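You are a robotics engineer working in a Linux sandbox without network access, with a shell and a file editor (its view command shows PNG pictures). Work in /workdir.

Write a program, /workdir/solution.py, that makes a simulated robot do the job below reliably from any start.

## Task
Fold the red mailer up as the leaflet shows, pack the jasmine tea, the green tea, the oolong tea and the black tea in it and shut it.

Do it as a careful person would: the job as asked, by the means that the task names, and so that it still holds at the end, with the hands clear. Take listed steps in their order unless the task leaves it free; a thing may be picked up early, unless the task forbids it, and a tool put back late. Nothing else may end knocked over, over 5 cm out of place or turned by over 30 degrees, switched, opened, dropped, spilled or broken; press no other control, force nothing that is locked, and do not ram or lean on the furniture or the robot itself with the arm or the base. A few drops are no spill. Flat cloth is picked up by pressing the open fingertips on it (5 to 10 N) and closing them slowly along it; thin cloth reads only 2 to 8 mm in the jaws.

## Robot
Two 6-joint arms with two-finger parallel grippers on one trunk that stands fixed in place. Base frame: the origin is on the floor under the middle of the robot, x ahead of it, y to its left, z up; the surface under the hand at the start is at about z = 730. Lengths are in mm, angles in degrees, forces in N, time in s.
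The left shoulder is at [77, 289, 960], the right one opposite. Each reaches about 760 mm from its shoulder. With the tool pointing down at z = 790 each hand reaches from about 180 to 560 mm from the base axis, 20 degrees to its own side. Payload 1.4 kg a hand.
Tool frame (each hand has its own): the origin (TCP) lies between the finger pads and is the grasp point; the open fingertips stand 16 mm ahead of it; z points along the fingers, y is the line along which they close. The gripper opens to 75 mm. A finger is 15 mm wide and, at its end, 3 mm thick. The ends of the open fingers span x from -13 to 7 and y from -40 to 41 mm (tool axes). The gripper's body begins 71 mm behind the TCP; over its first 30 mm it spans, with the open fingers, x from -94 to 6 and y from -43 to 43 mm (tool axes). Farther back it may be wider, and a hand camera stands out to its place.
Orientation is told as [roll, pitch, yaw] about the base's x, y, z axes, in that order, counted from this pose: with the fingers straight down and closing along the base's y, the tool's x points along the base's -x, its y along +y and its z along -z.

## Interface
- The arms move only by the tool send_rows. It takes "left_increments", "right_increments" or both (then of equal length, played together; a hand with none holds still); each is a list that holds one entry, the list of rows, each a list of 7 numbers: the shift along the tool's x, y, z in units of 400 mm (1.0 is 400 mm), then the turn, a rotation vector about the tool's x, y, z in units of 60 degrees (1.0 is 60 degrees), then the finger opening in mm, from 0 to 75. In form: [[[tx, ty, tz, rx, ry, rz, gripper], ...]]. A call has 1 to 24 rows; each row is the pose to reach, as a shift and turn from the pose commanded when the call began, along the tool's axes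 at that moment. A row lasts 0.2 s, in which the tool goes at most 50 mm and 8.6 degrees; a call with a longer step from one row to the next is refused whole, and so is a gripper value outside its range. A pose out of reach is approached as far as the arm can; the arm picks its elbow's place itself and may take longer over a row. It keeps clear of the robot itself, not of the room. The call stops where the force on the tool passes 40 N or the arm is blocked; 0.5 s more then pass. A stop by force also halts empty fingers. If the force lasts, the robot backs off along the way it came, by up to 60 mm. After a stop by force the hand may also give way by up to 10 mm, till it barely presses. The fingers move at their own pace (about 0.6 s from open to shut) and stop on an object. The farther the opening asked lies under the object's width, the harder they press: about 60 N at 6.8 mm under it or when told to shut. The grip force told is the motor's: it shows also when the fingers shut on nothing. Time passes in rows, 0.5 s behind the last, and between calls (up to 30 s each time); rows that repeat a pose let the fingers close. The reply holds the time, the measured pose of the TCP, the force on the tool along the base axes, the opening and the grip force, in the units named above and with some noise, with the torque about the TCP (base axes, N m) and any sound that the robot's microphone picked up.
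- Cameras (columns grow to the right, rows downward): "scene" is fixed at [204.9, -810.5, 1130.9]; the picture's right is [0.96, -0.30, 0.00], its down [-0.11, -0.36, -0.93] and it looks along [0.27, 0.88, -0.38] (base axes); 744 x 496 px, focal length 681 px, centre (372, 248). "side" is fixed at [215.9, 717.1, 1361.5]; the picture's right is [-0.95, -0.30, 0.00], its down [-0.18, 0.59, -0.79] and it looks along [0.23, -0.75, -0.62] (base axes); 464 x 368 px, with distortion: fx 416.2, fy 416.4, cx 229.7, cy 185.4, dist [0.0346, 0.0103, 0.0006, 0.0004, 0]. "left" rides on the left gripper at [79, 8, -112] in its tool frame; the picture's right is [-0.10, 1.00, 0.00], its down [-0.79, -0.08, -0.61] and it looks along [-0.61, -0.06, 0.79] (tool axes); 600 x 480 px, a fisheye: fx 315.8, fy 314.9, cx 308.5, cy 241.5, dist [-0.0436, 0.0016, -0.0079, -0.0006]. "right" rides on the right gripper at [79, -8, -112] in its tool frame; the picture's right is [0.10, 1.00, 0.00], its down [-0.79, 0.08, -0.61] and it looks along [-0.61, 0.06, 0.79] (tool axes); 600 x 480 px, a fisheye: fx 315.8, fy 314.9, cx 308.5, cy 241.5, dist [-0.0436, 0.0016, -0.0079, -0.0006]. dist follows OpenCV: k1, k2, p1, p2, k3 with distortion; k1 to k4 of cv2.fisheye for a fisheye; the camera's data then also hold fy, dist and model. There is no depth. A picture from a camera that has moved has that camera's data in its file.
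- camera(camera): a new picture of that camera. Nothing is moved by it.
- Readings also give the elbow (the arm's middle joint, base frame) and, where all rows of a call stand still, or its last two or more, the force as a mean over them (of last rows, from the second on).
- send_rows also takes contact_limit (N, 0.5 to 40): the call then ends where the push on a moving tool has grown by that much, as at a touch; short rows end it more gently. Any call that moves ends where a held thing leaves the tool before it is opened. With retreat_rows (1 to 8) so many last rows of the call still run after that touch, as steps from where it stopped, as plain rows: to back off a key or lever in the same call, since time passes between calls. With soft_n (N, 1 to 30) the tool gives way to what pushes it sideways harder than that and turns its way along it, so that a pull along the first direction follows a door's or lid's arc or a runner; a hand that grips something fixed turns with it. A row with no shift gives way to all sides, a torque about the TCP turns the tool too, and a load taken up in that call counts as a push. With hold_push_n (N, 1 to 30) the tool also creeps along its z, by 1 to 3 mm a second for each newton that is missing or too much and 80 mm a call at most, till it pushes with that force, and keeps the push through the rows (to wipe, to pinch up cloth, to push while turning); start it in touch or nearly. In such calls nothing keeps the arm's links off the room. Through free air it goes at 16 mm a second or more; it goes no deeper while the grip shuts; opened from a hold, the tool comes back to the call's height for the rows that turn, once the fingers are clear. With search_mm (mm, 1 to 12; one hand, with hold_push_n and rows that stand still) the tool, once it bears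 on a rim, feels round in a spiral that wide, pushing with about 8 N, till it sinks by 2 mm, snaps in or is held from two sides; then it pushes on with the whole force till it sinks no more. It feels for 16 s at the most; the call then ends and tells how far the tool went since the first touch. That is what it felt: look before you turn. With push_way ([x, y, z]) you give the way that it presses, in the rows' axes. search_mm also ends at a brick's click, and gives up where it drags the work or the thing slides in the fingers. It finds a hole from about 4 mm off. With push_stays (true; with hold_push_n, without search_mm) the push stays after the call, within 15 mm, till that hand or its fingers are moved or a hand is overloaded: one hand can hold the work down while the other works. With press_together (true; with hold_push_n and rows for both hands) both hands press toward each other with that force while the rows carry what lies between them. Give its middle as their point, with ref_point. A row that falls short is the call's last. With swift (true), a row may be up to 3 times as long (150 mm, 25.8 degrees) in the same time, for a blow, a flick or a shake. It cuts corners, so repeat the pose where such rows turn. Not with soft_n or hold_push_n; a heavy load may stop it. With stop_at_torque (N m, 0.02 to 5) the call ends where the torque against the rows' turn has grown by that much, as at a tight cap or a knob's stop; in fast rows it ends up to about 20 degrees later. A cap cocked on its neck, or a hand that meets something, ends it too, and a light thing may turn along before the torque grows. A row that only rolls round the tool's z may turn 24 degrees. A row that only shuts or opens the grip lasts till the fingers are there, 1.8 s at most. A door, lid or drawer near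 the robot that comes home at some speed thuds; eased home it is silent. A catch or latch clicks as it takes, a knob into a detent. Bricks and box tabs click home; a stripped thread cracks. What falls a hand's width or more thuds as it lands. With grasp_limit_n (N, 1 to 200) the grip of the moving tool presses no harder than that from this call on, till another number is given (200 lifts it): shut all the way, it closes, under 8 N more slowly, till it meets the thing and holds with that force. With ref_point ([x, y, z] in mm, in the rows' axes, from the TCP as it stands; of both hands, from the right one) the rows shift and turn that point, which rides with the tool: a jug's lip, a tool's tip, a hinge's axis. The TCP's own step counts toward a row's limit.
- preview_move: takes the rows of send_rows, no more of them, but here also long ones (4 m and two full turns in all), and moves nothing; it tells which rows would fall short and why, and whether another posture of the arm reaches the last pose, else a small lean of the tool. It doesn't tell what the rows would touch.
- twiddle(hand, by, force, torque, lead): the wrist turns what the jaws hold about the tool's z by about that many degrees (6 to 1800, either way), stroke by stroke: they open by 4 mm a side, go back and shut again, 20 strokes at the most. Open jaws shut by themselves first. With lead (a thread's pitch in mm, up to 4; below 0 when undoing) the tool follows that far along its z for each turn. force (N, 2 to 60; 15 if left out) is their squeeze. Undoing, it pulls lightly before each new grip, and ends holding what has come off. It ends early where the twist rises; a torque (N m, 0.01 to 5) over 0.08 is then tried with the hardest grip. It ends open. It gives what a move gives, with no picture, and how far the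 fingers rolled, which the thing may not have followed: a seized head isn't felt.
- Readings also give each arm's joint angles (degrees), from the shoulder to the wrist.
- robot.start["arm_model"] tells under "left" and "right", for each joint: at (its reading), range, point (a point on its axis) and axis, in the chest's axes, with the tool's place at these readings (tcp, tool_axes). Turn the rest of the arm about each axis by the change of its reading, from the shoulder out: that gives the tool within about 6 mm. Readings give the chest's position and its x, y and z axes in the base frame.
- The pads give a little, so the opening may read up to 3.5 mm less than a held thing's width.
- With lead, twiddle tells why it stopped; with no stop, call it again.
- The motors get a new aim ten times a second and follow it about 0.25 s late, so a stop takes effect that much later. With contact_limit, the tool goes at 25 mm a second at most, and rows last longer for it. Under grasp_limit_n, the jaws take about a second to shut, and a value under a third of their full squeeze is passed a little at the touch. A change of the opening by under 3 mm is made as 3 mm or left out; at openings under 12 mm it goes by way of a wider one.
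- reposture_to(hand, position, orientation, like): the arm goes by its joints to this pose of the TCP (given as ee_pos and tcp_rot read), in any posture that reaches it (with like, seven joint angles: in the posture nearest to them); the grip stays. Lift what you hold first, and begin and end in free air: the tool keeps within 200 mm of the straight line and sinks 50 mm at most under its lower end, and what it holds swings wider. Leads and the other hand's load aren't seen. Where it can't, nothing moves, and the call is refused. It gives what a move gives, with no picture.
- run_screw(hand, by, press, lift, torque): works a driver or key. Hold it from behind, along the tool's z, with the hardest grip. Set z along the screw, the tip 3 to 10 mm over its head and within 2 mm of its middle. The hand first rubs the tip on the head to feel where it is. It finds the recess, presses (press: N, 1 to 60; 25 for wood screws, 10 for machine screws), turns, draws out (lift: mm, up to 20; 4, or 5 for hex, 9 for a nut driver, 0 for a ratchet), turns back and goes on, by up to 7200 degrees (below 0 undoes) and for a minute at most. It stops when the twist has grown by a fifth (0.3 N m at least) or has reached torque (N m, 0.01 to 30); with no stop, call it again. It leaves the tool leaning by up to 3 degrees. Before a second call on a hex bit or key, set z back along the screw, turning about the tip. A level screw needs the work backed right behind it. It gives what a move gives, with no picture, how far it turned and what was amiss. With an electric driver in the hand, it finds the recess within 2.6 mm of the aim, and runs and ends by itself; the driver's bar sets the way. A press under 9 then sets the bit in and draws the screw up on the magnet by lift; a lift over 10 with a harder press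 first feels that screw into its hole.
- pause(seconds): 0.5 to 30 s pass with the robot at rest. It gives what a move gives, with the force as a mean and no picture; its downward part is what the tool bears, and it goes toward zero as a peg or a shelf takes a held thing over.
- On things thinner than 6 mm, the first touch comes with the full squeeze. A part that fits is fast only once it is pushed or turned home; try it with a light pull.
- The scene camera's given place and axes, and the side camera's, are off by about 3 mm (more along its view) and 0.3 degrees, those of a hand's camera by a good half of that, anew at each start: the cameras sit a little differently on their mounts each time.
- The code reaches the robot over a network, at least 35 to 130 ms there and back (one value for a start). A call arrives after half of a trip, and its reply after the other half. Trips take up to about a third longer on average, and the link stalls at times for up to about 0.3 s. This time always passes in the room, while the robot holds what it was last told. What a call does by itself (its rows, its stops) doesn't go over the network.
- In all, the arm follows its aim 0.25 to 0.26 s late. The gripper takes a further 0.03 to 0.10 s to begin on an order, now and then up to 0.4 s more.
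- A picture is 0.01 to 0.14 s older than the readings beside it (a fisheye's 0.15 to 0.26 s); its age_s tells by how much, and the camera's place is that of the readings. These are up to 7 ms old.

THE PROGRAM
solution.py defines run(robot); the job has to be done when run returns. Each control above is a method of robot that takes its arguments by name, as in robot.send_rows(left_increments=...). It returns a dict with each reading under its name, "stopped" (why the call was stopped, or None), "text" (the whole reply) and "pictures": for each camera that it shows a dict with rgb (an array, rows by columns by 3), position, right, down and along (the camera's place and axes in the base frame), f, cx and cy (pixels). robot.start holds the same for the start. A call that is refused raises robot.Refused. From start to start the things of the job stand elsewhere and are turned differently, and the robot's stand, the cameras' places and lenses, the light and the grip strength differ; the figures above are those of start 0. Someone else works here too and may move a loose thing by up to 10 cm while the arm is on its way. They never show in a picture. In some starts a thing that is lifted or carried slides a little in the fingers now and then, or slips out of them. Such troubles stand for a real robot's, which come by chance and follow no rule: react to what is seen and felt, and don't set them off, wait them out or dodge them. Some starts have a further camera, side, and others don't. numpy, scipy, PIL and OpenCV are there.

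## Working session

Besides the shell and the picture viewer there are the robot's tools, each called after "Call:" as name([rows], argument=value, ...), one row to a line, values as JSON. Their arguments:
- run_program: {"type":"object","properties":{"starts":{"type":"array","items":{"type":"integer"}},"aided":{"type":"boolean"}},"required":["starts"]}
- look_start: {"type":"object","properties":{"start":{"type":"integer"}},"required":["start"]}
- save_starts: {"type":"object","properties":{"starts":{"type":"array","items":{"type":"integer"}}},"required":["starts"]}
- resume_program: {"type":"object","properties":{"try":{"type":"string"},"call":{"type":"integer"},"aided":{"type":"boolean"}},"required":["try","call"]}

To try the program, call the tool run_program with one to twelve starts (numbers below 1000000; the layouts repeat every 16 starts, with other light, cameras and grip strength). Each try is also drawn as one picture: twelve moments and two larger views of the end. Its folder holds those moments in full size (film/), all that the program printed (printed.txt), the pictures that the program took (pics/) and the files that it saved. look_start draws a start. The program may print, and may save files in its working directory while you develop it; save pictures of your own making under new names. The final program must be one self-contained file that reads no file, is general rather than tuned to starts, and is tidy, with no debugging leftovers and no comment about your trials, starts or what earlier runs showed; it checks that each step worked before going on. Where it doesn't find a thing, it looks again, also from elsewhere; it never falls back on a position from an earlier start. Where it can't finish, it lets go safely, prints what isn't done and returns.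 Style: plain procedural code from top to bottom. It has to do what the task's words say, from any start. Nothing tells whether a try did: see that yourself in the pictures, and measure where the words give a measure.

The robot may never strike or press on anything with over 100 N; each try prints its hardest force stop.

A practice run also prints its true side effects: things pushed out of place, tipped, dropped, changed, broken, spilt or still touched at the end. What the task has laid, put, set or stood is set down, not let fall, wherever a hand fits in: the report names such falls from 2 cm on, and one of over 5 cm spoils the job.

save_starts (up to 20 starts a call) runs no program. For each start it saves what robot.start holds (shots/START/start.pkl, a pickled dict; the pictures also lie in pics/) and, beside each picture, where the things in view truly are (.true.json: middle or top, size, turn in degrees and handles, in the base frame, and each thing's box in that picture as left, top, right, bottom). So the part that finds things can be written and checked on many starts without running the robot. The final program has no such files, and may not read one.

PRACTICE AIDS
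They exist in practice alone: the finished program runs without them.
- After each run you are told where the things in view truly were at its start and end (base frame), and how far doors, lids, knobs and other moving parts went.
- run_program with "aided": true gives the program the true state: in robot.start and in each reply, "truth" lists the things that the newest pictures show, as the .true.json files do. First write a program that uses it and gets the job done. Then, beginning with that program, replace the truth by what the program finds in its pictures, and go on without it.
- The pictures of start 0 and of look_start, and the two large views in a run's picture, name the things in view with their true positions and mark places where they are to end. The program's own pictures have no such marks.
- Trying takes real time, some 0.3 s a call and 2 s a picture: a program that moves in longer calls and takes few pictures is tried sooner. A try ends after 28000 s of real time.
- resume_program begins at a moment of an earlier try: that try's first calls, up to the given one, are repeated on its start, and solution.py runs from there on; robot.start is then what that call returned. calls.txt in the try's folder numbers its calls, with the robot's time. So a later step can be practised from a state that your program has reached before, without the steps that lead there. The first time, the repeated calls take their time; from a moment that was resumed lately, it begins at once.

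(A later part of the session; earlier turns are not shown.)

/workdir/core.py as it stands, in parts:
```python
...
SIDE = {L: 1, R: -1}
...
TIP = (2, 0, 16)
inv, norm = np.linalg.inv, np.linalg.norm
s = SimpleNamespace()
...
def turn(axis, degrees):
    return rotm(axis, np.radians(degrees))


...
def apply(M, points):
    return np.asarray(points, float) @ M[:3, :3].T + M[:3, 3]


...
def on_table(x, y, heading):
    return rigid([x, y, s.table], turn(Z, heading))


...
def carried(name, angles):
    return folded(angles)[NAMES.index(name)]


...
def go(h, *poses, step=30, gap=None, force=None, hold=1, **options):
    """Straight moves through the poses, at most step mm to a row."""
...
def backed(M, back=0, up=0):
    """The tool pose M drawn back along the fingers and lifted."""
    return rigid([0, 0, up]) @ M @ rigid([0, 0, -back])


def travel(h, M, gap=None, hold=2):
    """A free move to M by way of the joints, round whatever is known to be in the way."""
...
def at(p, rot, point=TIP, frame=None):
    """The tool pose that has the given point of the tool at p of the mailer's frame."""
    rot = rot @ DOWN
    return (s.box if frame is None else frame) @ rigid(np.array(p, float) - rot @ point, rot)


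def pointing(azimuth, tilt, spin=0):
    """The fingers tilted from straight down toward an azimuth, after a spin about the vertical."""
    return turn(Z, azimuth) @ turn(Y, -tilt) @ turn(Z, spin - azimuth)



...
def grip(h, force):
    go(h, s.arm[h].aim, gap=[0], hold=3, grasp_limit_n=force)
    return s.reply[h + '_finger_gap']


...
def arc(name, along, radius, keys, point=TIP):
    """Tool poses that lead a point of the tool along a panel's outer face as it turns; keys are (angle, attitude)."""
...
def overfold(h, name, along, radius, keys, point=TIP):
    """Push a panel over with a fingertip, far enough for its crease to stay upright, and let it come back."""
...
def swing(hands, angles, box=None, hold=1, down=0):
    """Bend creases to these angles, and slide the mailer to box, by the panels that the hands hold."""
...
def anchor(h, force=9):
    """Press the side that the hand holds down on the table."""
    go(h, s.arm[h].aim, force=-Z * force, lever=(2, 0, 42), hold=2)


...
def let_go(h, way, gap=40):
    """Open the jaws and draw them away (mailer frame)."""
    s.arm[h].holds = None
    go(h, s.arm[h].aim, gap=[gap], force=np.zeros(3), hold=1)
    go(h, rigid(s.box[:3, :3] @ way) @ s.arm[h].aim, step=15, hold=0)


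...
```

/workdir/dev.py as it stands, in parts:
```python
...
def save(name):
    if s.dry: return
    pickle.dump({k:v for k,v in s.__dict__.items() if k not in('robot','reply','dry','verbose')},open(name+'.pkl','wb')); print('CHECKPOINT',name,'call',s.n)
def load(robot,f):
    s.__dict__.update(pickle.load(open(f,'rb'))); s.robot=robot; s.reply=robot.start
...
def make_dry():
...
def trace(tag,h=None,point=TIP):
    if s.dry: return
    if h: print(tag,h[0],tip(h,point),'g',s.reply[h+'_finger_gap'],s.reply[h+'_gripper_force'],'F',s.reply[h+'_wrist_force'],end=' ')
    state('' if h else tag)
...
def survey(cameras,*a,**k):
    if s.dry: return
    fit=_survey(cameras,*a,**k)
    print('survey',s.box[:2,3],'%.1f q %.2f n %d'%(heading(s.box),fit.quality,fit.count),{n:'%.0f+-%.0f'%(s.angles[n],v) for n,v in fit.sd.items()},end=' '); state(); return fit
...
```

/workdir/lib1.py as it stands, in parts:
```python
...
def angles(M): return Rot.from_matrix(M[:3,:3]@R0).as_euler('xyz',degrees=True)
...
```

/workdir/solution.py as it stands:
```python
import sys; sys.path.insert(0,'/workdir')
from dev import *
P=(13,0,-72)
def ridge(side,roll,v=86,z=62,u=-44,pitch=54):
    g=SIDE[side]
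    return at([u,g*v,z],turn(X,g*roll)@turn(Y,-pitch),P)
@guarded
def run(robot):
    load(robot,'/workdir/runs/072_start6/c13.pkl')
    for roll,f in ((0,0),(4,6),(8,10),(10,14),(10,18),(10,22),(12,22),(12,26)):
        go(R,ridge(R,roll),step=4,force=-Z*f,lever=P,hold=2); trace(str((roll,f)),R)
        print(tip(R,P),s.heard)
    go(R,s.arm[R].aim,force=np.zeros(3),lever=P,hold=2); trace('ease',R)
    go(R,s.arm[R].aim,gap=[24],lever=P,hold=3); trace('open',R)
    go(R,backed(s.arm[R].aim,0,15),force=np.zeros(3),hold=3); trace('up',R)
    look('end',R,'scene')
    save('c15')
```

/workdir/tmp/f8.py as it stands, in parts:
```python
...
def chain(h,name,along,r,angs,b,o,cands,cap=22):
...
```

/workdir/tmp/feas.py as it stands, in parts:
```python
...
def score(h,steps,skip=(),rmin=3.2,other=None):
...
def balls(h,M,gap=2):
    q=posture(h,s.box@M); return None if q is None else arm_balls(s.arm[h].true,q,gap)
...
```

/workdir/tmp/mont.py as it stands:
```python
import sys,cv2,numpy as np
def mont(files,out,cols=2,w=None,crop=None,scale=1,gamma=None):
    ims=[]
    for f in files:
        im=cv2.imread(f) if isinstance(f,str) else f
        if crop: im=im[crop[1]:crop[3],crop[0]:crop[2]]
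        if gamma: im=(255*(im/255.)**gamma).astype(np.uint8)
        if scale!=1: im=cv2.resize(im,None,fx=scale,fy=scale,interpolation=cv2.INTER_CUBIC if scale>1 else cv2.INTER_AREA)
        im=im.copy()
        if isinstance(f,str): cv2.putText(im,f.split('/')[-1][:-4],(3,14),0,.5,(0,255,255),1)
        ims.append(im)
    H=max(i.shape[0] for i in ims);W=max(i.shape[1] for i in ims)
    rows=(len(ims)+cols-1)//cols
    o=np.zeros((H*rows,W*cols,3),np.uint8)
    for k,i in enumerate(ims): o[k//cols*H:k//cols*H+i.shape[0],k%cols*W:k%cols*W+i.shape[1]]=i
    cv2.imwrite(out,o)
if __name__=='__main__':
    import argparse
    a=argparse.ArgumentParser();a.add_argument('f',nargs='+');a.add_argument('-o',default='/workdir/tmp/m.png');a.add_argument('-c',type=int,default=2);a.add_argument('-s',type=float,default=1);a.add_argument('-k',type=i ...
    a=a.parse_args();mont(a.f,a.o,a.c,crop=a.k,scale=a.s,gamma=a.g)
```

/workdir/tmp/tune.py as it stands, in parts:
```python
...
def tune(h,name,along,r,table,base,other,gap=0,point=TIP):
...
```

Call:
resume_program(try="072_start6", call=266, aided=true)

```text
start 6: the program ran to its end; ended at 451 s after 14 calls; force stops 0; side effects: present left back ear is still touched; picture: runs/074_start6/film.png
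truly, at the start (base frame, mm): red mailer middle [377.0, -31.0, 731.0], turned -88.0 degrees; jasmine tea middle [469.0, 258.0, 740.0], turned -90.0 degrees; red mailer inside top [381.0, -31.0, 732.0], turned -88.0 degrees; green tea middle [577.0, -320.0, 740.0], turned -141.0 degrees; oolong tea middle [625.0, 261.0, 740.0], turned 128.0 degrees; black tea middle [279.0, -320.0, 740.0], turned -158.0 degrees; red mailer right outer wall middle [381.0, -153.0, 731.0], turned to -0.0 degrees (shut 90.0, open 0.0); red mailer right wall top middle [382.0, -185.0, 731.0], turned to 0.0 degrees (shut 90.0, open 0.0); red mailer right front ear middle [296.0, -148.0, 731.0], turned to -0.0 degrees (shut 90.0, open 0.0); red mailer right inner wall middle [383.0, -216.0, 731.0], turned to 0.0 degrees (shut 90.0, open 0.0); red mailer left front ear middle [289.0, 80.0, 731.0], turned to -0.0 degrees (shut 90.0, open 0.0); red mailer right back ear middle [464.0, -142.0, 731.0], turned to 0.0 degrees (shut 90.0, open 0.0); red mailer front wall middle [291.0, -34.0, 731.0], turned to 0.0 degrees (shut 90.0, open 0.0); red mailer left outer wall middle [373.0, 90.0, 731.0], turned to -0.0 degrees (shut 90.0, open 0.0); red mailer left wall top middle [371.0, 122.0, 731.0], turned to 0.0 degrees (shut 90.0, open 0.0); red mailer back wall middle [462.0, -28.0, 731.0], turned to -0.0 degrees (shut 90.0, open 0.0)
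truly, at the end (base frame, mm): red mailer middle [412.0, -43.0, 731.0], turned -78.0 degrees; jasmine tea middle [469.0, 258.0, 740.0], turned -90.0 degrees; green tea middle [577.0, -320.0, 740.0], turned -141.0 degrees; oolong tea middle [625.0, 261.0, 740.0], turned 128.0 degrees; black tea middle [279.0, -320.0, 740.0], turned -158.0 degrees; red mailer right outer wall middle [430.0, -134.0, 761.0], turned to 89.6 degrees (shut 90.0, open 0.0); red mailer right inner wall middle [429.0, -128.0, 762.0], turned to 96.6 degrees (shut 90.0, open 0.0); red mailer right wall top middle [430.0, -131.0, 790.0], turned to 82.7 degrees (shut 90.0, open 0.0); red mailer left back ear middle [426.0, 66.0, 759.0], turned to 52.3 degrees (shut 90.0, open 0.0); red mailer right front ear middle [399.0, -137.0, 759.0], turned to 89.5 degrees (shut 90.0, open 0.0); red mailer left outer wall middle [387.0, 76.0, 732.0], turned to 0.7 degrees (shut 90.0, open 0.0); red mailer left front ear middle [362.0, 42.0, 759.0], turned to 79.4 degrees (shut 90.0, open 0.0); red mailer left wall top middle [381.0, 107.0, 732.0], turned to 0.8 degrees (shut 90.0, open 0.0); red mailer left inner wall middle [377.0, 128.0, 754.0], turned to 49.0 degrees (shut 90.0, open 0.0); red mailer left lid wing middle [445.0, 69.0, 846.0], turned to 0.1 degrees (shut 90.0, open 0.0); red mailer right lid wing middle [481.0, -135.0, 846.0], turned to 13.0 degrees (shut 90.0, open 0.0)
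truly, parts that move: red mailer right outer wall turns from 90 (shut) to 0 (open) degrees: -0 at the start, -0 to 90.5 on the way, 89.6 at the end; red mailer right wall top turns from 90 (shut) to 0 (open) degrees: 0 at the start, 0 to 83.9 on the way, 82.7 at the end; red mailer right front ear turns from 90 (shut) to 0 (open) degrees: -0 at the start, -0 to 90.1 on the way, 89.5 at the end; red mailer right inner wall turns from 90 (shut) to 0 (open) degrees: 0 at the start, 0 to 134.9 on the way, 96.6 at the end; red mailer left front ear turns from 90 (shut) to 0 (open) degrees: -0 at the start, -0 to 79.4 on the way, 79.4 at the end; red mailer right back ear turns from 90 (shut) to 0 (open) degrees: 0 at the start, 0 to 0 on the way, 0 at the end; red mailer front wall turns from 90 (shut) to 0 (open) degrees: 0 at the start, 0 to 0 on the way, 0 at the end; red mailer left outer wall turns from 90 (shut) to 0 (open) degrees: -0 at the start, -0 to 0.7 on the way, 0.7 at the end
  ! 267 stopped in row 1 (right hand): the held thing left the tool; the commanded pose is now the measured one
(0, 0) r [ 38.9 -85.4  26.3] g 13.4 4.1 F [-3.2, -1.1, 7.3]  T 412 -42 12  ro=90 rt=41 rfe=90 ri=129 lfe=79 rbe~80 front~90 back~78 rw=4 li=49 lbe=53
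[-39.9 -85.3  67. ] 0
(4, 6) r [ 35.4 -86.8  21.2] g 16.5 1.9 F [-1.7, -3.3, 9.6]  T 412 -42 11  ro=90 rt=44 rfe=90 ri=128 lfe=79 rbe~80 front~90 back~78 rw=4 li=49 lbe=53
[-42.6 -84.3  63.3] 0
(8, 10) r [ 35.1 -88.6  20.3] g 16.5 1.9 F [-3.1, -2.3, 12.7]  T 412 -42 11  ro=90 rt=50 rfe=90 ri=126 lfe=79 rbe~80 front~90 back~78 rw=4 li=49 lbe=53
[-43.  -83.7  62. ] 0
(10, 14) r [ 34.1 -90.8  17.8] g 13.7 8.2 F [-2.0, -2.1, 15.0]  T 412 -42 11  ro=90 rt=74 rfe=90 ri=107 lfe=79 rbe~80 front~90 back~78 rw=13 li=49 lbe=53
[-43.7 -83.8  59.8] 0
(10, 18) r [ 33.  -91.3  16.7] g 13.7 8.1 F [0.4, -0.6, 16.5]  T 412 -42 11  ro=90 rt=74 rfe=90 ri=106 lfe=79 rbe~80 front~90 back~78 rw=13 li=49 lbe=53
[-44.6 -84.2  59.1] 0
(10, 22) r [ 31.2 -91.6  15.1] g 13.7 8.0 F [-0.4, -0.3, 18.9]  T 412 -42 11  ro=90 rt=79 rfe=90 ri=102 lfe=79 rbe~80 front~90 back~78 rw=13 li=49 lbe=53
[-46.1 -84.5  58. ] 0
  ! 274 heard: click, click
(12, 22) r [ 32.1 -90.5  15.3] g 14.0 10.2 F [-3.4, -3.1, 21.0]  T 412 -42 11  ro=90 rt=84 rfe=90 ri=97 lfe=79 rbe~80 front~90 back~78 rw=13 li=49 lbe=53
[-45.3 -83.   57.9] 2
(12, 26) r [ 30.9 -91.1  14. ] g 14.0 10.4 F [-2.5, -2.2, 23.9]  T 412 -42 11  ro=90 rt=84 rfe=90 ri=97 lfe=79 rbe~80 front~90 back~78 rw=13 li=49 lbe=53
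[-46.3 -83.5  56.8] 2
ease r [ 36.1 -90.1  19.2] g 14.0 10.0 F [-0.5, -0.5, 0.3]  T 412 -42 11  ro=90 rt=84 rfe=90 ri=96 lfe=79 rbe~80 front~90 back~78 rw=13 li=49 lbe=53
open r [ 33.4 -94.3  19.4] g 24.1 0.0 F [2.9, 3.4, -4.3]  T 412 -43 12  ro=90 rt=83 rfe=90 ri=97 lfe=79 rbe~80 front~90 back~78 rw=13 li=49 lbe=52
up r [ 32.  -95.6  33.9] g 24.1 0.1 F [2.8, 2.1, -4.3]  T 412 -43 12  ro=90 rt=83 rfe=90 ri=97 lfe=79 rbe~80 front~90 back~78 rw=13 li=49 lbe=52
end T 412 -43 12  ro=90 rt=83 rfe=90 ri=97 lfe=79 rbe~80 front~90 back~78 rw=13 li=49 lbe=52
CHECKPOINT c15 call 280
```

```bash
cd /workdir
ls runs/074_start6 runs/074_start6/pics; python tmp/mont.py runs/074_start6/pics/*.png -c 2 -s 1; cat runs/065_start6/solution.py; cat runs/064_start6/solution.py; cat runs/072_start6/solution.py
```

```text
runs/074_start6:
c15.pkl
calls.txt
film
film.png
pics
printed.txt
solution.py

runs/074_start6/pics:
322_right.json
322_right.png
335_right.json
335_right.png
336_scene.json
336_scene.png
import sys; sys.path.insert(0,'/workdir')
from dev import *
def rollpose(side,outer,psi,tilt,gap,u=-14,pitch=30,r=35):
    g=SIDE[side]
    C=carried(side+' inner',{side+' outer':outer,side+' top':max(0,psi-90),side+' inner':min(psi,90)})
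    return at(apply(C,[u,g*(156.3+r),-1]),turn(X,-g*tilt)@turn(Y,-pitch),(2,-g*gap/2,16))
@guarded
def run(robot):
    load(robot,'/workdir/runs/064_start6/c11.pkl'); s.angles['back']=62; s.angles['left back ear']=52
    survey(('scene',L),bent={'left back ear':5,'back':4})
    G=grasp('left back ear',90,34,-36)
    way=-(carried('left back ear',s.angles)@G)[:3,2]*40
    take(L,'left back ear',G,{},way,30)
    swing([L],{'back':78})
    go(L,s.arm[L].aim,force=-3*Z,lever=(0,-50,16)); look('held',L,'scene')
    for o,i in ((30,45),(60,28),(92,12),(50,45)): swing([R],{'right outer':o,'right inner':i},hold=0)
    let_go(R,(-17,-10,45),30)
    s.angles.update({'right outer':42,'right inner':45})
    first=rollpose(R,38,45,45,56)
    travel(R,backed(first,20,0),56)
    swing([L],{'back':92},down=6)
    survey(('scene',R),bent={'right outer':8,'right inner':8,'front':4,'back':4})
    save('c12')
    for k in ((38,45,45,56),(65,55,45,56),(90,65,45,52),(90,90,31,46),(90,115,17,39),(90,135,6,32),(90,165,0,16),(90,180,0,8)):
        go(R,rollpose(R,*k),gap=k[3],step=10); trace(str(k),R)
    grip(R,20); trace('shut',R); look('end',R,'scene')
import sys; sys.path.insert(0,'/workdir')
from dev import *
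def ear(h,name,along,table,radius=36):
    keys=[(a,pointing(*k)) for a,k in table]
    first=arc(name,along,radius,keys)[0][0]
    outside=arc(name,along,radius+24,keys)[0][0]
    travel(h,backed(outside,10,10),0)
    go(h,outside,first,step=12)
    overfold(h,name,along,radius,keys)
    go(h,backed(s.arm[h].aim,55,10),force=np.zeros(3),hold=0)
def rollpose(side,outer,psi,tilt,gap,u=-14,pitch=30,r=35):
    g=SIDE[side]
    C=carried(side+' inner',{side+' outer':outer,side+' top':max(0,psi-90),side+' inner':min(psi,90)})
    return at(apply(C,[u,g*(156.3+r),-1]),turn(X,-g*tilt)@turn(Y,-pitch),(2,-g*gap/2,16))
@guarded
def run(robot):
    load(robot,'/workdir/runs/063_start6/c10.pkl'); s.angles['back']=51; s.angles['left front ear']=-24
    take(R,'right inner',grasp('right inner',-10,30,25),{},(-17,-19,31),30); anchor(R)
    let_go(L,(-5,25,35),30)
    ear(L,'left back ear',90,[(-20,(-100,30,70)),(30,(-75,40,40)),(90,(-60,40,20)),(172,(-40,40,10)),(110,(-55,40,15))])
    survey(('scene',L),bent={'left back ear':10,'back':6,'left front ear':6})
    ear(L,'left front ear',-85,[(s.angles['left front ear']-18,(-10,15,-85)),(20,(-45,45,-105)),(90,(-100,40,-95)),(168,(-110,40,-95)),(110,(-100,40,-95))],35)
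    A=pointing(0,30,-90); keys=[(62,A),(95,A),(78,A)]
    first=arc('front',40,45,keys)[0][0]
    travel(L,backed(first,15,15),0); go(L,first,step=10)
    overfold(L,'front',40,45,keys); s.angles['front']=89
    go(L,backed(s.arm[L].aim,30,40),force=np.zeros(3))
    travel(L,at([0,110,110],turn(Y,-15)),36)
    survey(('scene',L),bent={'left back ear':5,'back':6,'left front ear':6,'front':4})
    save('c11')
    G=grasp('left back ear',90,32,-40)
    way=-(carried('left back ear',s.angles)@G)[:3,2]*40
    take(L,'left back ear',G,{},way,30)
    swing([L],{'back':75,'left back ear':88})
    go(L,s.arm[L].aim,force=-6*Z,lever=(0,-50,16)); look('held',L,'scene')
    for o,i in ((30,50),(60,40),(92,35),(50,50)): swing([R],{'right outer':o,'right inner':i},hold=0)
    let_go(R,(-17,-5,45),30)
    s.angles.update({'right outer':42,'right inner':60})
    first=rollpose(R,38,45,45,56)
    travel(R,backed(first,20,0),56)
    swing([L],{'back':92},down=5)
    survey(('scene',R),bent={'right outer':8,'right inner':8,'front':4,'back':4})
    save('c12')
import sys; sys.path.insert(0,'/workdir')
from dev import *
def scoop(side,outer,r,tilt,gap,u=34,pitch=54):
    g=SIDE[side]
    C=carried(side+' outer',{side+' outer':outer})
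    return at(apply(C,[u,g*(92+r),0]),turn(X,-g*tilt)@turn(Y,-pitch),(2,g*gap/2,16))
@guarded
def run(robot):
    load(robot,'/workdir/runs/065_start6/c12.pkl'); s.angles['right inner']=52; s.angles['back']=91
    s.box=on_table(410,-43,10)
    swing([L],{'back':77},down=6)
    go(R,scoop(R,24,85,50,48),gap=48)
    for k in ((34,50,50,46),(55,45,48,48),(75,44,46,50),(91,42,45,52),(91,37,31,46),(91,35,17,39),(91,33,6,32),(91,30,0,16)):
        go(R,scoop(R,*k),gap=k[3],step=10); trace(str(k),R)
        if k[1]==42: swing([L],{'back':89},down=6)
    go(R,scoop(R,91,29,0,8),gap=[0],hold=4,grasp_limit_n=20); trace('shut',R)
    go(R,scoop(R,91,28,0,12),gap=[15],hold=2); trace('loose',R); look('',R)
    save('c13')
    for z,f in ((19,0),(17,8),(16,16),(15,23)):
        go(R,scoop(R,90,z,0,12),step=4,force=-Z*f,lever=(13,0,-72),hold=3); trace(str((z,f)),R)
    go(R,scoop(R,90,15,0,8),gap=[0],lever=(13,0,-72),hold=6,grasp_limit_n=6); trace('shut',R)
    look('end',R,'scene')
    save('c14')
```

View /workdir/tmp/m.png

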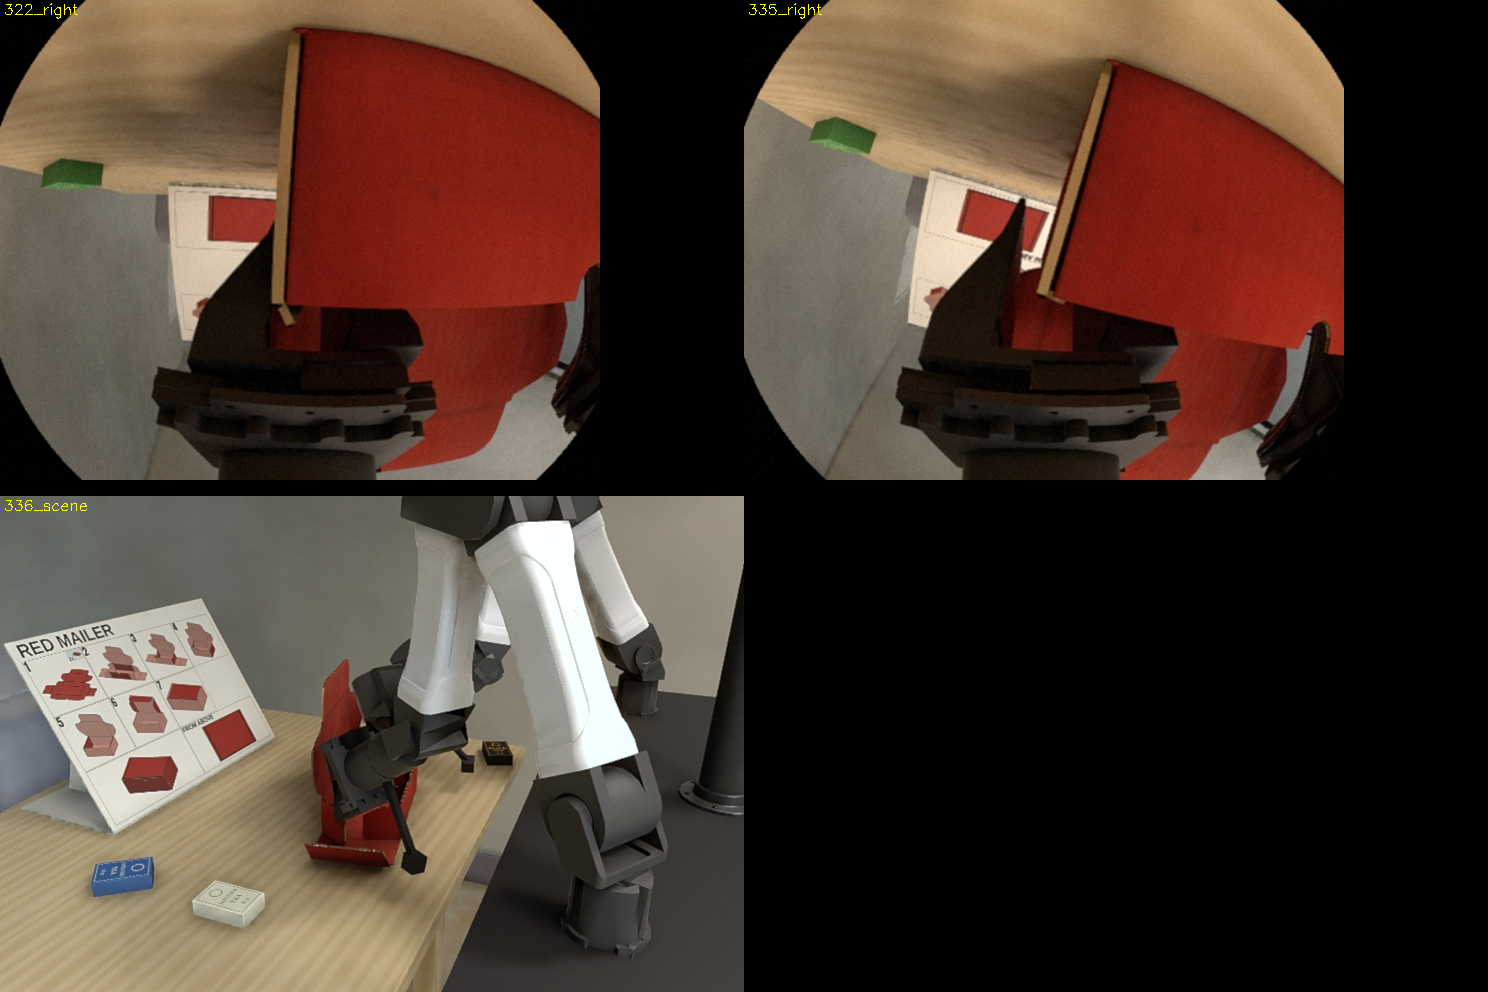

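```bash
cd /workdir && cat tmp/tune.py; echo ------; cat tmp/feas.py; echo ------; cat tmp/dryc.py; echo -----; cat tmp/f8.py
```

```text
from f8 import *
def posecost(h,M,A,gap,name,other,q=None,cap=20):
    a=s.arm[h]; W=s.box@M
    q=posture(h,W) if q is None else inverse(a.true,W,q)
    if q is None: return None,{'ik':-60}
    d={'joint':spare(a,q)-4,'reach':(np.degrees(q[2])-40)*.8}
    b=arm_balls(a.true,q,gap); fing=np.arange(len(b))<42; P=apply(inv(s.box),b[:,:3])
    F=folded(A); D=card_distance(P,F)-b[:,3]
    k=NAMES.index(name)
    loc=apply(inv(F[k]),P); D[k]=np.where(fing,np.where(b[:,3]>3.3,D[k]*2+14,99),D[k])
    D[:,fing]+=np.clip(10-b[fing,3]*1.2,0,8)
    i=D.min(1).argmin(); d[NAMES[i]]=D.min()
    d['tab']=(P[:,2]-b[:,3]+np.where(b[:,3]<4,8,0)).min()
    d['plat']=(np.hypot(np.maximum(b[:,0]-170,0),np.maximum(b[:,2]-850,0))-b[:,3]).min()-8
    d['leaf']=(650+.4*P[:,2]-b[:,0]-b[:,3]).min()-8
    if other is not None: d['arm']=ball_gap(b,other)-15
    return q,d
def pathcost(h,name,along,r,table,base,other,gap=0,point=TIP,show=False):
    _,p,dd,_=PANELS[name]; spot=np.array([*p,-1.])+np.array([*dd,0])*r+np.abs([dd[1],dd[0],0])*along
    keys=[(a,pointing(*k)) for a,k in table]; q=None; c=0; worst=(99,)
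    for (a,A),(b,B) in zip(keys,keys[1:]):
        rot=np.degrees(norm(rotvec(A.T@B))); c+=(rot/60)**2
        for t in ((0,.34,.67,1) if q is None else (.34,.67,1)):
            ang={**base,name:a+(b-a)*t}
            q,d=posecost(h,at(apply(carried(name,ang),spot),A@unrotvec(rotvec(A.T@B)*t),point,I),ang,gap,name,other,q)
            c+=sum(np.exp(np.minimum(-(v-12)/5,12)) for v in d.values())
            k=min(d,key=d.get); worst=min(worst,(round(float(d[k]),1),k,round(ang[name])))
            if q is None: return 1e7,worst
    return c,worst
def tune(h,name,along,r,table,base,other,gap=0,point=TIP):
    x=np.array([k for _,k in table],float); angs=[a for a,_ in table]
    f=lambda x:pathcost(h,name,along,r,list(zip(angs,x)),base,other,gap,point)
    c,w=f(x)
    for step in (15,15,10,5,5):
        for i in range(len(x)):
            for j in range(3):
                for sg in (1,-1):
                    y=x.copy(); y[i,j]+=sg*step
                    if not 0<=y[i,1]<=60: continue
                    c2,w2=f(y)
                    if c2<c: x,c,w=y,c2,w2; break
    return round(c,1),w,[(a,tuple(int(v) for v in k)) for a,k in zip(angs,x)]
------
import sys; sys.path.insert(0,'/workdir/tmp')
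from opt import *
import itertools
def score(h,steps,skip=(),rmin=3.2,other=None):
    "steps: (pose in mailer frame, angles, gap). returns margin, clearance, what, index"
    a=s.arm[h]; q=None; m=99; c=(99,'',0); mi=0
    for i,(M,ang,gap) in enumerate(steps):
        M=s.box@M
        q=posture(h,M) if q is None else inverse(a.true,M,q)
        k=spare(a,q)
        if q is not None: k=min(k,np.degrees(q[2])-35)
        if k<m: m=k; mi=(i,None if q is None else int(np.minimum(q-a.range[:,0],a.range[:,1]-q).argmin())+1)
        if q is None: return m,mi,c
        b=arm_balls(a.true,q,gap); fing=(np.arange(len(b))<42)[b[:,3]>rmin]; b=b[b[:,3]>rmin]; P=apply(inv(s.box),b[:,:3])
        D=card_distance(P,folded(ang))-b[:,3]; D[np.ix_([n in skip for n in NAMES],fing)]=99
        d=dict(zip(NAMES,D.min(1))); d['tab']=(P[:,2]-b[:,3]).min()
        d['plat']=(np.hypot(np.maximum(b[:,0]-170,0),np.maximum(b[:,2]-850,0))-b[:,3]).min()-8
        d['leaf']=(650+.4*P[:,2]-b[:,0]-b[:,3]).min()-8
        if other is not None: d['arm']=ball_gap(b,other)-10
        for n,v in d.items():
            if (n!='tab' or n not in skip) and v<c[0]: c=(round(float(v),1),n,i)
    return round(float(m),1),mi,c
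def swingsteps(name,G,keys,base={},gap=2):
    return [(carried(name,{**base,**k})@G,{**base,**k},gap) for k in keys]
def wrenchsteps(foot,inward,rot,rolls=(0,20,38)):
    axis=np.cross(Z,inward); side=np.sign((rot@DOWN)[:,1]@inward)
    return [(at([*foot,2],turn(axis,r)@rot,(5,side*g/2,16),np.eye(4)),{},g) for r,g in zip(rolls,(72,55,45))]

def balls(h,M,gap=2):
    q=posture(h,s.box@M); return None if q is None else arm_balls(s.arm[h].true,q,gap)
def val(r): return min(r[0]-3,r[2][0]*1.0+3)

def best(c): 
    r=max(c,key=lambda t:val(t[0])); return '%d %s %s'%(val(r[0]),r[1:],r[0][2][1:] if r[0][0]-3>r[0][2][0]+3 else r[0][1])
------
import sys; sys.path.insert(0,'/workdir')
import dev,pickle; dev.make_dry()
from dev import s
s.verbose=len(sys.argv)>1
import solution
class R: start=pickle.load(open('/workdir/shots/6/start.pkl','rb'))
solution.run(R)
-----
from feas import *
I=np.eye(4)
def one(h,name,along,r,ang,rot,b,o,gap=0,point=TIP,lim=-.02):
    _,p,d,_=PANELS[name]; spot=np.array([*p,-1.])+np.array([*d,0])*r+np.abs([d[1],d[0],0])*along
    A={**b,name:ang}; C=carried(name,A)
    if (rot@DOWN)[:,2]@C[:3,2]<lim: return (-99,0,(-99,'side',0))
    return score(h,[(at(apply(C,spot),rot,point,I),A,gap)],(name,),other=o,rmin=4)
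def lead(name,ang,rot,b,along,r):
    "how far finger balls within the panel outline stand ahead of the tip"
    _,p,d,_=PANELS[name]; spot=np.array([*p,-1.])+np.array([*d,0])*r+np.abs([d[1],d[0],0])*along
    A={**b,name:ang}; C=carried(name,A); M=inv(C)@at(apply(C,spot),rot,TIP,I); B=hand_balls(0); P=apply(M,B[:,:3])
    i=np.clip(P[:,:2]+450.5,0,899).astype(int); ins=FAR[NAMES.index(name)][i[:,0],i[:,1]]<B[:,3]
    return (P[ins,2]+B[ins,3]).max() if ins.any() else 0
def chain(h,name,along,r,angs,b,o,cands,cap=22):
    rots=[pointing(*c) for c in cands]; V=[]
    for ang in angs:
        v=[]
        for rot in rots:
            k=val(one(h,name,along,r,ang,rot,b,o)); 
            if k>-5: k=min(k,cap+.1*(k-cap))-1.5*max(0,lead(name,ang,rot,b,along,r)-2)
            v.append(k)
        V.append(v)
    V=np.array(V); Rr=np.array(rots); D=np.degrees(np.arccos(np.clip((np.einsum('aij,bij->ab',Rr,Rr)-1)/2,-1,1)))
    cost=np.exp(-(V-cap)/6)
    acc=cost[0]; back=[]
    for c in cost[1:]:
        T=acc[:,None]+(D/45)**2; back.append(T.argmin(0)); acc=T.min(0)+c
    k=[acc.argmin()]
    for bk in back[::-1]: k.append(bk[k[-1]])
    k=k[::-1]
    return [(a,cands[i],round(V[j,i])) for j,(a,i) in enumerate(zip(angs,k))]
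cands=[(az,ti,sp) for ti in (0,15,30,45) for az in (range(-180,180,30) if ti else (0,)) for sp in range(-120,151,30)]
if __name__=='__main__':
  base={'left inner':52,'right inner':58,'front':73,'back':65,'right wing':15}
  GL=carried('left inner',base)@grasp('left inner',0,27,25,1)
  for pose in ((395,0,-20),(385,-50,-5)):
    s.box=on_table(*pose); o=balls(L,GL); print(pose)
    print(chain(R,'right front ear',-90,32,(-15,30,75,115,155),base,o,cands),flush=True)
    print(chain(R,'right back ear',90,32,(-15,30,75,115,155),{**base,'right front ear':80},o,cands),flush=True)
```

```bash
cd /workdir && cat tmp/opt.py | head -30; cat > tmp/t3.py <<'E'
from tune import *
base={'front':90,'back':88,'right outer':90,'right top':84,'right inner':96,'right front ear':90,'right back ear':90,'left front ear':79,'left inner':49,'right wing':10}
for pose in ((410,40,-11),(400,10,-20),(400,20,10),(380,60,-30)):
    s.box=on_table(*pose)
    G=at([0,-89,35],turn(Y,-35),frame=I)
    o=balls(R,G,8); print(pose,score(R,[(G,base,8)],('right outer','right inner','right top','right front ear','right back ear')))
    c=chain(L,'left back ear',90,36,(40,90,130,168),base,o,cands); print(c,flush=True)
    print(tune(L,'left back ear',90,36,[(a,k) for a,k,_ in c],base,o),flush=True)
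E
cd tmp && time python t3.py
```

```text
import sys,pickle; sys.path.insert(0,'/workdir')
import dev; dev.make_dry()
from dev import *
class Rb: start=pickle.load(open('/workdir/shots/6/start.pkl','rb'))
begin(Rb); s.box=on_table(385,-5,-15)
def evalp(h,M,ang,gap,rmin=3.2):
    a=s.arm[h]; q=posture(h,M); m=spare(a,q)
    if q is None: return m,{'ik':-99},None
    b=arm_balls(a.true,q,gap); b=b[b[:,3]>rmin]; P=apply(inv(s.box),b[:,:3])
    d=dict(zip(NAMES,(card_distance(P,folded(ang))-b[:,3]).min(1))); d['tab']=(P[:,2]-b[:,3]).min()
    d['plat']=(np.hypot(np.maximum(b[:,0]-170,0),np.maximum(b[:,2]-850,0))-b[:,3]).min()
    return m,d,np.c_[P,b[:,3]]
def worst(d): k=min(d,key=d.get); return k,round(float(d[k]))
(410, 40, -11) (59.7, (0, 5), (9.8, 'right wing', 0))
[(40, (-60, 45, 30), 18), (90, (-60, 45, 30), 13), (130, (-30, 45, -60), 19), (168, (-30, 45, -90), 7)]
(np.float64(10.2), (10.1, 'left wing', 168), [(40, (-40, 55, 5)), (90, (-15, 45, 15)), (130, (-40, 45, -70)), (168, (-40, 45, -85))])
(400, 10, -20) (56.2, (0, 3), (9.8, 'right wing', 0))
[(40, (-60, 45, 30), 18), (90, (-60, 45, 30), 13), (130, (-30, 45, -60), 19), (168, (-30, 45, -90), 7)]
(np.float64(10.2), (10.1, 'left wing', 168), [(40, (-40, 55, 5)), (90, (-15, 45, 15)), (130, (-40, 45, -70)), (168, (-40, 45, -85))])
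(400, 20, 10) (54.5, (0, 3), (9.8, 'right wing', 0))
[(40, (-60, 45, 30), 18), (90, (-60, 45, 30), 13), (130, (-30, 45, -60), 19), (168, (-30, 45, -90), 7)]
(np.float64(10.8), (10.1, 'left wing', 168), [(40, (-40, 55, 5)), (90, (-15, 45, 15)), (130, (-40, 45, -70)), (168, (-40, 45, -85))])
(380, 60, -30) (33.5, (0, 6), (9.1, 'plat', 0))
[(40, (-60, 45, 30), 18), (90, (-60, 45, 30), 13), (130, (-30, 45, -60), 19), (168, (-30, 45, -90), 7)]
(np.float64(10.3), (10.1, 'left wing', 168), [(40, (-40, 55, 5)), (90, (-15, 45, 15)), (130, (-40, 45, -70)), (168, (-40, 45, -85))])
real	0m15.076s
user	0m15.019s
sys	0m0.140s
```

```bash
cd /workdir && cat > steps.py <<'E'
from dev import *
THROAT=(13,0,-72)
def ear(h,name,along,table,radius=36):
    keys=[(a,pointing(*k)) for a,k in table]
    first=arc(name,along,radius,keys)[0][0]
    outside=arc(name,along,radius+24,keys)[0][0]
    travel(h,backed(outside,10,10),0)
    go(h,outside,first,step=12)
    overfold(h,name,along,radius,keys)
    go(h,backed(s.arm[h].aim,55,10),force=np.zeros(3),hold=0)
def scoop(side,outer,r,tilt,gap,u=34,pitch=54):
    g=SIDE[side]
    C=carried(side+' outer',{side+' outer':outer})
    return at(apply(C,[u,g*(92+r),0]),turn(X,-g*tilt)@turn(Y,-pitch),(2,g*gap/2,16))
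def ridge(side,roll,v=86,z=62,u=-44,pitch=54):
    g=SIDE[side]
    return at([u,g*v,z],turn(X,g*roll)@turn(Y,-pitch),THROAT)
def hold_wall(h,side,M):
    s.arm[h].holds='floor',inv(s.box)@M
E
cat > solution.py <<'E'
import sys; sys.path.insert(0,'/workdir')
from steps import *
@guarded
def run(robot):
    load(robot,'/workdir/runs/074_start6/c15.pkl')
    s.angles.update({'front':90,'back':89,'right outer':90,'right top':84,'right inner':96,'right front ear':90,'right back ear':90,'left front ear':79,'left inner':49,'right wing':13})
    M=at([0,-89,35],turn(Y,-35))
    go(R,at([10,-89,45],turn(Y,-48)),M,step=10,gap=30); grip(R,20); trace('hold',R); hold_wall(R,R,M); anchor(R,5)
    way=-(carried('left back ear',s.angles)@s.arm[L].holds[1])[:3,2]*50
    let_go(L,way,30); trace('free',L)
    go(L,backed(s.arm[L].aim,20,30))
    swing([R],{},on_table(405,25,-14),down=2); anchor(R,8)
    survey(('scene',L),bent={'left back ear':5,'back':4,'left front ear':5,'left inner':5})
    save('c16')
    ear(L,'left back ear',90,[(s.angles['left back ear']-16,(-55,50,10)),(90,(-40,45,0)),(130,(-40,45,-65)),(168,(-40,45,-85)),(110,(-45,45,-65))])
    survey(('scene',L),bent={'left back ear':8,'back':4,'left front ear':5,'left inner':5})
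    save('c17')
E
python tmp/dryc.py
```

```text
    ear:9 overfold:856 left marg 47 [ 29.  34. 125. -19.  73. -66.] {'mailer': -7}
```

Call:
resume_program(try="074_start6", call=280, aided=true)

```text
start 6: the program ran to its end; ended at 476 s after 17 calls; force stops 0; side effects: present right side is still touched; present right inner is still touched; picture: runs/075_start6/film.png
truly, at the start (base frame, mm): red mailer middle [377.0, -31.0, 731.0], turned -88.0 degrees; jasmine tea middle [469.0, 258.0, 740.0], turned -90.0 degrees; red mailer inside top [381.0, -31.0, 732.0], turned -88.0 degrees; green tea middle [577.0, -320.0, 740.0], turned -141.0 degrees; oolong tea middle [625.0, 261.0, 740.0], turned 128.0 degrees; black tea middle [279.0, -320.0, 740.0], turned -158.0 degrees; red mailer right outer wall middle [381.0, -153.0, 731.0], turned to -0.0 degrees (shut 90.0, open 0.0); red mailer right wall top middle [382.0, -185.0, 731.0], turned to 0.0 degrees (shut 90.0, open 0.0); red mailer right front ear middle [296.0, -148.0, 731.0], turned to -0.0 degrees (shut 90.0, open 0.0); red mailer right inner wall middle [383.0, -216.0, 731.0], turned to 0.0 degrees (shut 90.0, open 0.0); red mailer left front ear middle [289.0, 80.0, 731.0], turned to -0.0 degrees (shut 90.0, open 0.0); red mailer right back ear middle [464.0, -142.0, 731.0], turned to 0.0 degrees (shut 90.0, open 0.0); red mailer front wall middle [291.0, -34.0, 731.0], turned to 0.0 degrees (shut 90.0, open 0.0); red mailer left outer wall middle [373.0, 90.0, 731.0], turned to -0.0 degrees (shut 90.0, open 0.0); red mailer left wall top middle [371.0, 122.0, 731.0], turned to 0.0 degrees (shut 90.0, open 0.0); red mailer back wall middle [462.0, -28.0, 731.0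], turned to -0.0 degrees (shut 90.0, open 0.0)
truly, at the end (base frame, mm): red mailer middle [416.0, 10.0, 731.0], turned -108.0 degrees; jasmine tea middle [469.0, 258.0, 740.0], turned -90.0 degrees; red mailer inside top [420.0, 8.0, 732.0], turned -108.0 degrees; green tea middle [577.0, -320.0, 740.0], turned -141.0 degrees; oolong tea middle [625.0, 261.0, 740.0], turned 128.0 degrees; black tea middle [279.0, -320.0, 740.0], turned -158.0 degrees; red mailer right wall top middle [388.0, -75.0, 790.0], turned to 81.6 degrees (shut 90.0, open 0.0); red mailer right front ear middle [358.0, -65.0, 759.0], turned to 90.0 degrees (shut 90.0, open 0.0); red mailer right inner wall middle [389.0, -72.0, 762.0], turned to 98.8 degrees (shut 90.0, open 0.0); red mailer right outer wall middle [387.0, -78.0, 761.0], turned to 90.4 degrees (shut 90.0, open 0.0); red mailer right back ear middle [419.0, -85.0, 760.0], turned to 90.0 degrees (shut 90.0, open 0.0); red mailer left lid wing middle [481.0, 75.0, 847.0], turned to 90.0 degrees (shut 90.0, open 0.0); red mailer front wall middle [362.0, 27.0, 760.0], turned to 89.5 degrees (shut 90.0, open 0.0); red mailer right lid wing middle [438.0, -107.0, 846.0], turned to 13.1 degrees (shut 90.0, open 0.0); red mailer left front ear middle [415.0, 109.0, 759.0], turned to 79.2 degrees (shut 90.0, open 0.0); red mailer back wall middle [470.0, -9.0, 761.0], turned to 87.4 degrees (shut 90.0, open 0.0)
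truly, parts that move: red mailer right outer wall turns from 90 (shut) to 0 (open) degrees: -0 at the start, -0 to 90.5 on the way, 90.4 at the end; red mailer right wall top turns from 90 (shut) to 0 (open) degrees: 0 at the start, 0 to 83.9 on the way, 81.6 at the end; red mailer right front ear turns from 90 (shut) to 0 (open) degrees: -0 at the start, -0 to 90.1 on the way, 90 at the end; red mailer right inner wall turns from 90 (shut) to 0 (open) degrees: 0 at the start, 0 to 134.9 on the way, 98.8 at the end; red mailer left front ear turns from 90 (shut) to 0 (open) degrees: -0 at the start, -0 to 79.4 on the way, 79.2 at the end; red mailer right back ear turns from 90 (shut) to 0 (open) degrees: 0 at the start, 0 to 90 on the way, 90 at the end; red mailer front wall turns from 90 (shut) to 0 (open) degrees: 0 at the start, 0 to 89.5 on the way, 89.5 at the end; red mailer left outer wall turns from 90 (shut) to 0 (open) degrees: -0 at the start, -0 to 0.7 on the way, 0 at the end
hold r [ -1.9 -88.8  33.9] g 12.3 0.0 F [-4.8, -2.8, 0.1]  T 412 -43 12  ro=90 rt=83 rfe=90 ri=97 lfe=79 rbe~80 front=89 back~78 rw~13 li=49 lbe=52
free l [ 20.7 114.2 104.9] g 29.7 0.0 F [4.2, -1.5, -3.4]  T 413 -43 11  ro=90 rt=83 rfe=90 ri=98 lfe=79 rbe~80 front=89 back~78 rw=13 li=49 lbe=52
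swung r [ -1.5 -91.6  33. ] g 7.6 34.0 F [-3.1, -5.1, 2.6]  T 408 20 -13  ro=90 rt=83 rfe=90 ri=98 lfe~79 rbe~80 front=89 back=91 rw=13 li~49 lbe~52
survey [411.5  20. ] -13.3 q 0.93 n 342 {'left back ear': '52+-1', 'back': '88+-0', 'left front ear': '80+-2', 'left inner': '40+-1'}  T 408 19 -13  ro=90 rt=83 rfe=90 ri=98 lfe~79 rbe~80 front=89 back=91 rw=13 li~49 lbe~52
CHECKPOINT c16 call 290
over l [73.6 47.7 84.2] g 0.0 19.3 F [-5.8, 4.0, 2.9]  T 416 9 -18  ro=90 rt=82 rfe=90 ri=99 lfe=79 rbe~80 front=90 back=88 rw~13 lid=-5 li~50 lbe=51 lw=172
survey [417.7  12.8] -18.6 q 0.84 n 354 {'left back ear': '89+-8', 'back': '85+-0', 'left front ear': '80+-3', 'left inner': '41+-1'}  T 416 10 -18  ro=90 rt=82 rfe=90 ri=99 lfe=79 rbe=90 front=90 back=87 rw=13 lid~-2 li~50 lbe~51 lw=90
CHECKPOINT c17 call 297
```

View /workdir/runs/075_start6/film.png

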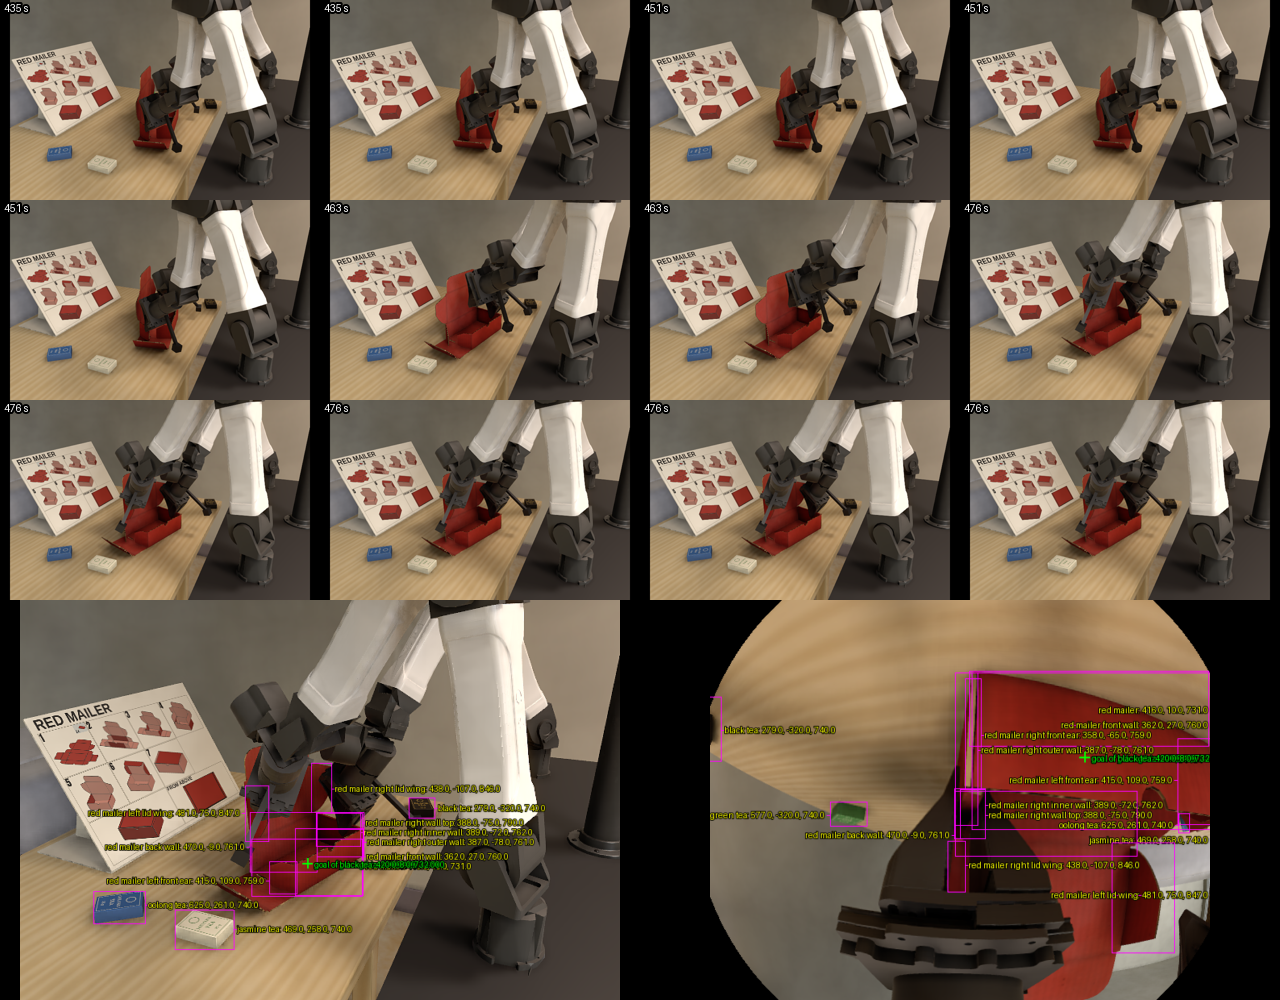

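```bash
cd /workdir && tail -20 runs/075_start6/calls.txt | cut -c1-260; ls runs/075_start6/film runs/075_start6/pics
```

```text
278 450.9 s send_rows
279 450.9 s camera
280 451.0 s camera
281 453.0 s send_rows
282 454.4 s send_rows
283 455.5 s send_rows
284 456.8 s send_rows
285 458.2 s send_rows
286 459.4 s send_rows
287 461.5 s send_rows
288 462.7 s send_rows
289 462.8 s camera
290 462.9 s camera
291 466.4 s send_rows
292 468.2 s send_rows
293 473.2 s send_rows
294 475.0 s send_rows
295 476.2 s send_rows
296 476.3 s camera
297 476.3 s camera
runs/075_start6/film:
00_435s.png
01_435s.png
02_451s.png
03_451s.png
04_451s.png
05_463s.png
06_463s.png
07_476s.png
08_476s.png
09_476s.png
10_476s.png
11_476s.png

runs/075_start6/pics:
337_scene.json
337_scene.png
346_scene.json
346_scene.png
347_left.json
347_left.png
353_scene.json
353_scene.png
354_left.json
354_left.png
```

```bash
cd /workdir && cat > tmp/t4.py <<'E'
import sys; sys.path.insert(0,'/workdir')
import dev,pickle; dev.make_dry()
from steps import *
class Rb: start=pickle.load(open('/workdir/shots/6/start.pkl','rb'))
load(Rb,'/workdir/runs/075_start6/c16.pkl')
print(s.angles)
keys=[(a,pointing(*k)) for a,k in [(36,(-55,50,10)),(90,(-40,45,0)),(130,(-40,45,-65)),(168,(-40,45,-85)),(110,(-45,45,-65))]]
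for M in arc('left back ear',90,36,keys)[0][::3]:
    M=inv(s.box)@M; print(apply(M,TIP),apply(M,(-101,0,-50)),apply(M,(-33,0,-19)))
E
python tmp/t4.py
```

```text
{'left inner': np.float64(40.06576056197169), 'left top': np.float64(9.95821887389367), 'right inner': 96, 'right top': 84, 'front': 90, 'right wing': 13, 'back': np.float64(88.21370700340479), 'lid': np.float64(3.9856301822575446), 'left front ear': np.float64(79.90605516151578), 'right front ear': 90, 'right back ear': 90, 'left back ear': np.float64(51.71086747622332), 'right outer': 90}
[ 37.5 119.3  35.6] [101.  191.3 111.4] [ 53.6 151.7  69.4]
[ 24.3 104.1  36. ] [ 80.2 160.7 129. ] [ 37.  129.9  76.3]
[21.  88.7 36.1] [ 68.6 124.2 143.1] [ 30.4 106.5  81.4]
[21.7 81.9 36.1] [ 58.2  89.2 152.6] [27.3 90.1 84.6]
[23.7 75.3 36. ] [ 42.2  56.7 155.5] [23.2 74.7 85.5]
[26.9 69.3 35.9] [ 22.2  29.2 151.4] [18.5 61.4 84.1]
[36.8 59.2 35.6] [  8.8   5.6 141.9] [20.5 46.7 80.6]
[41.9 56.3 35.5] [  4.4  -0.3 137.2] [22.5 42.8 78.9]
[28.  67.7 35.9] [  7.3  20.  146.6] [14.5 57.6 82.4]
```

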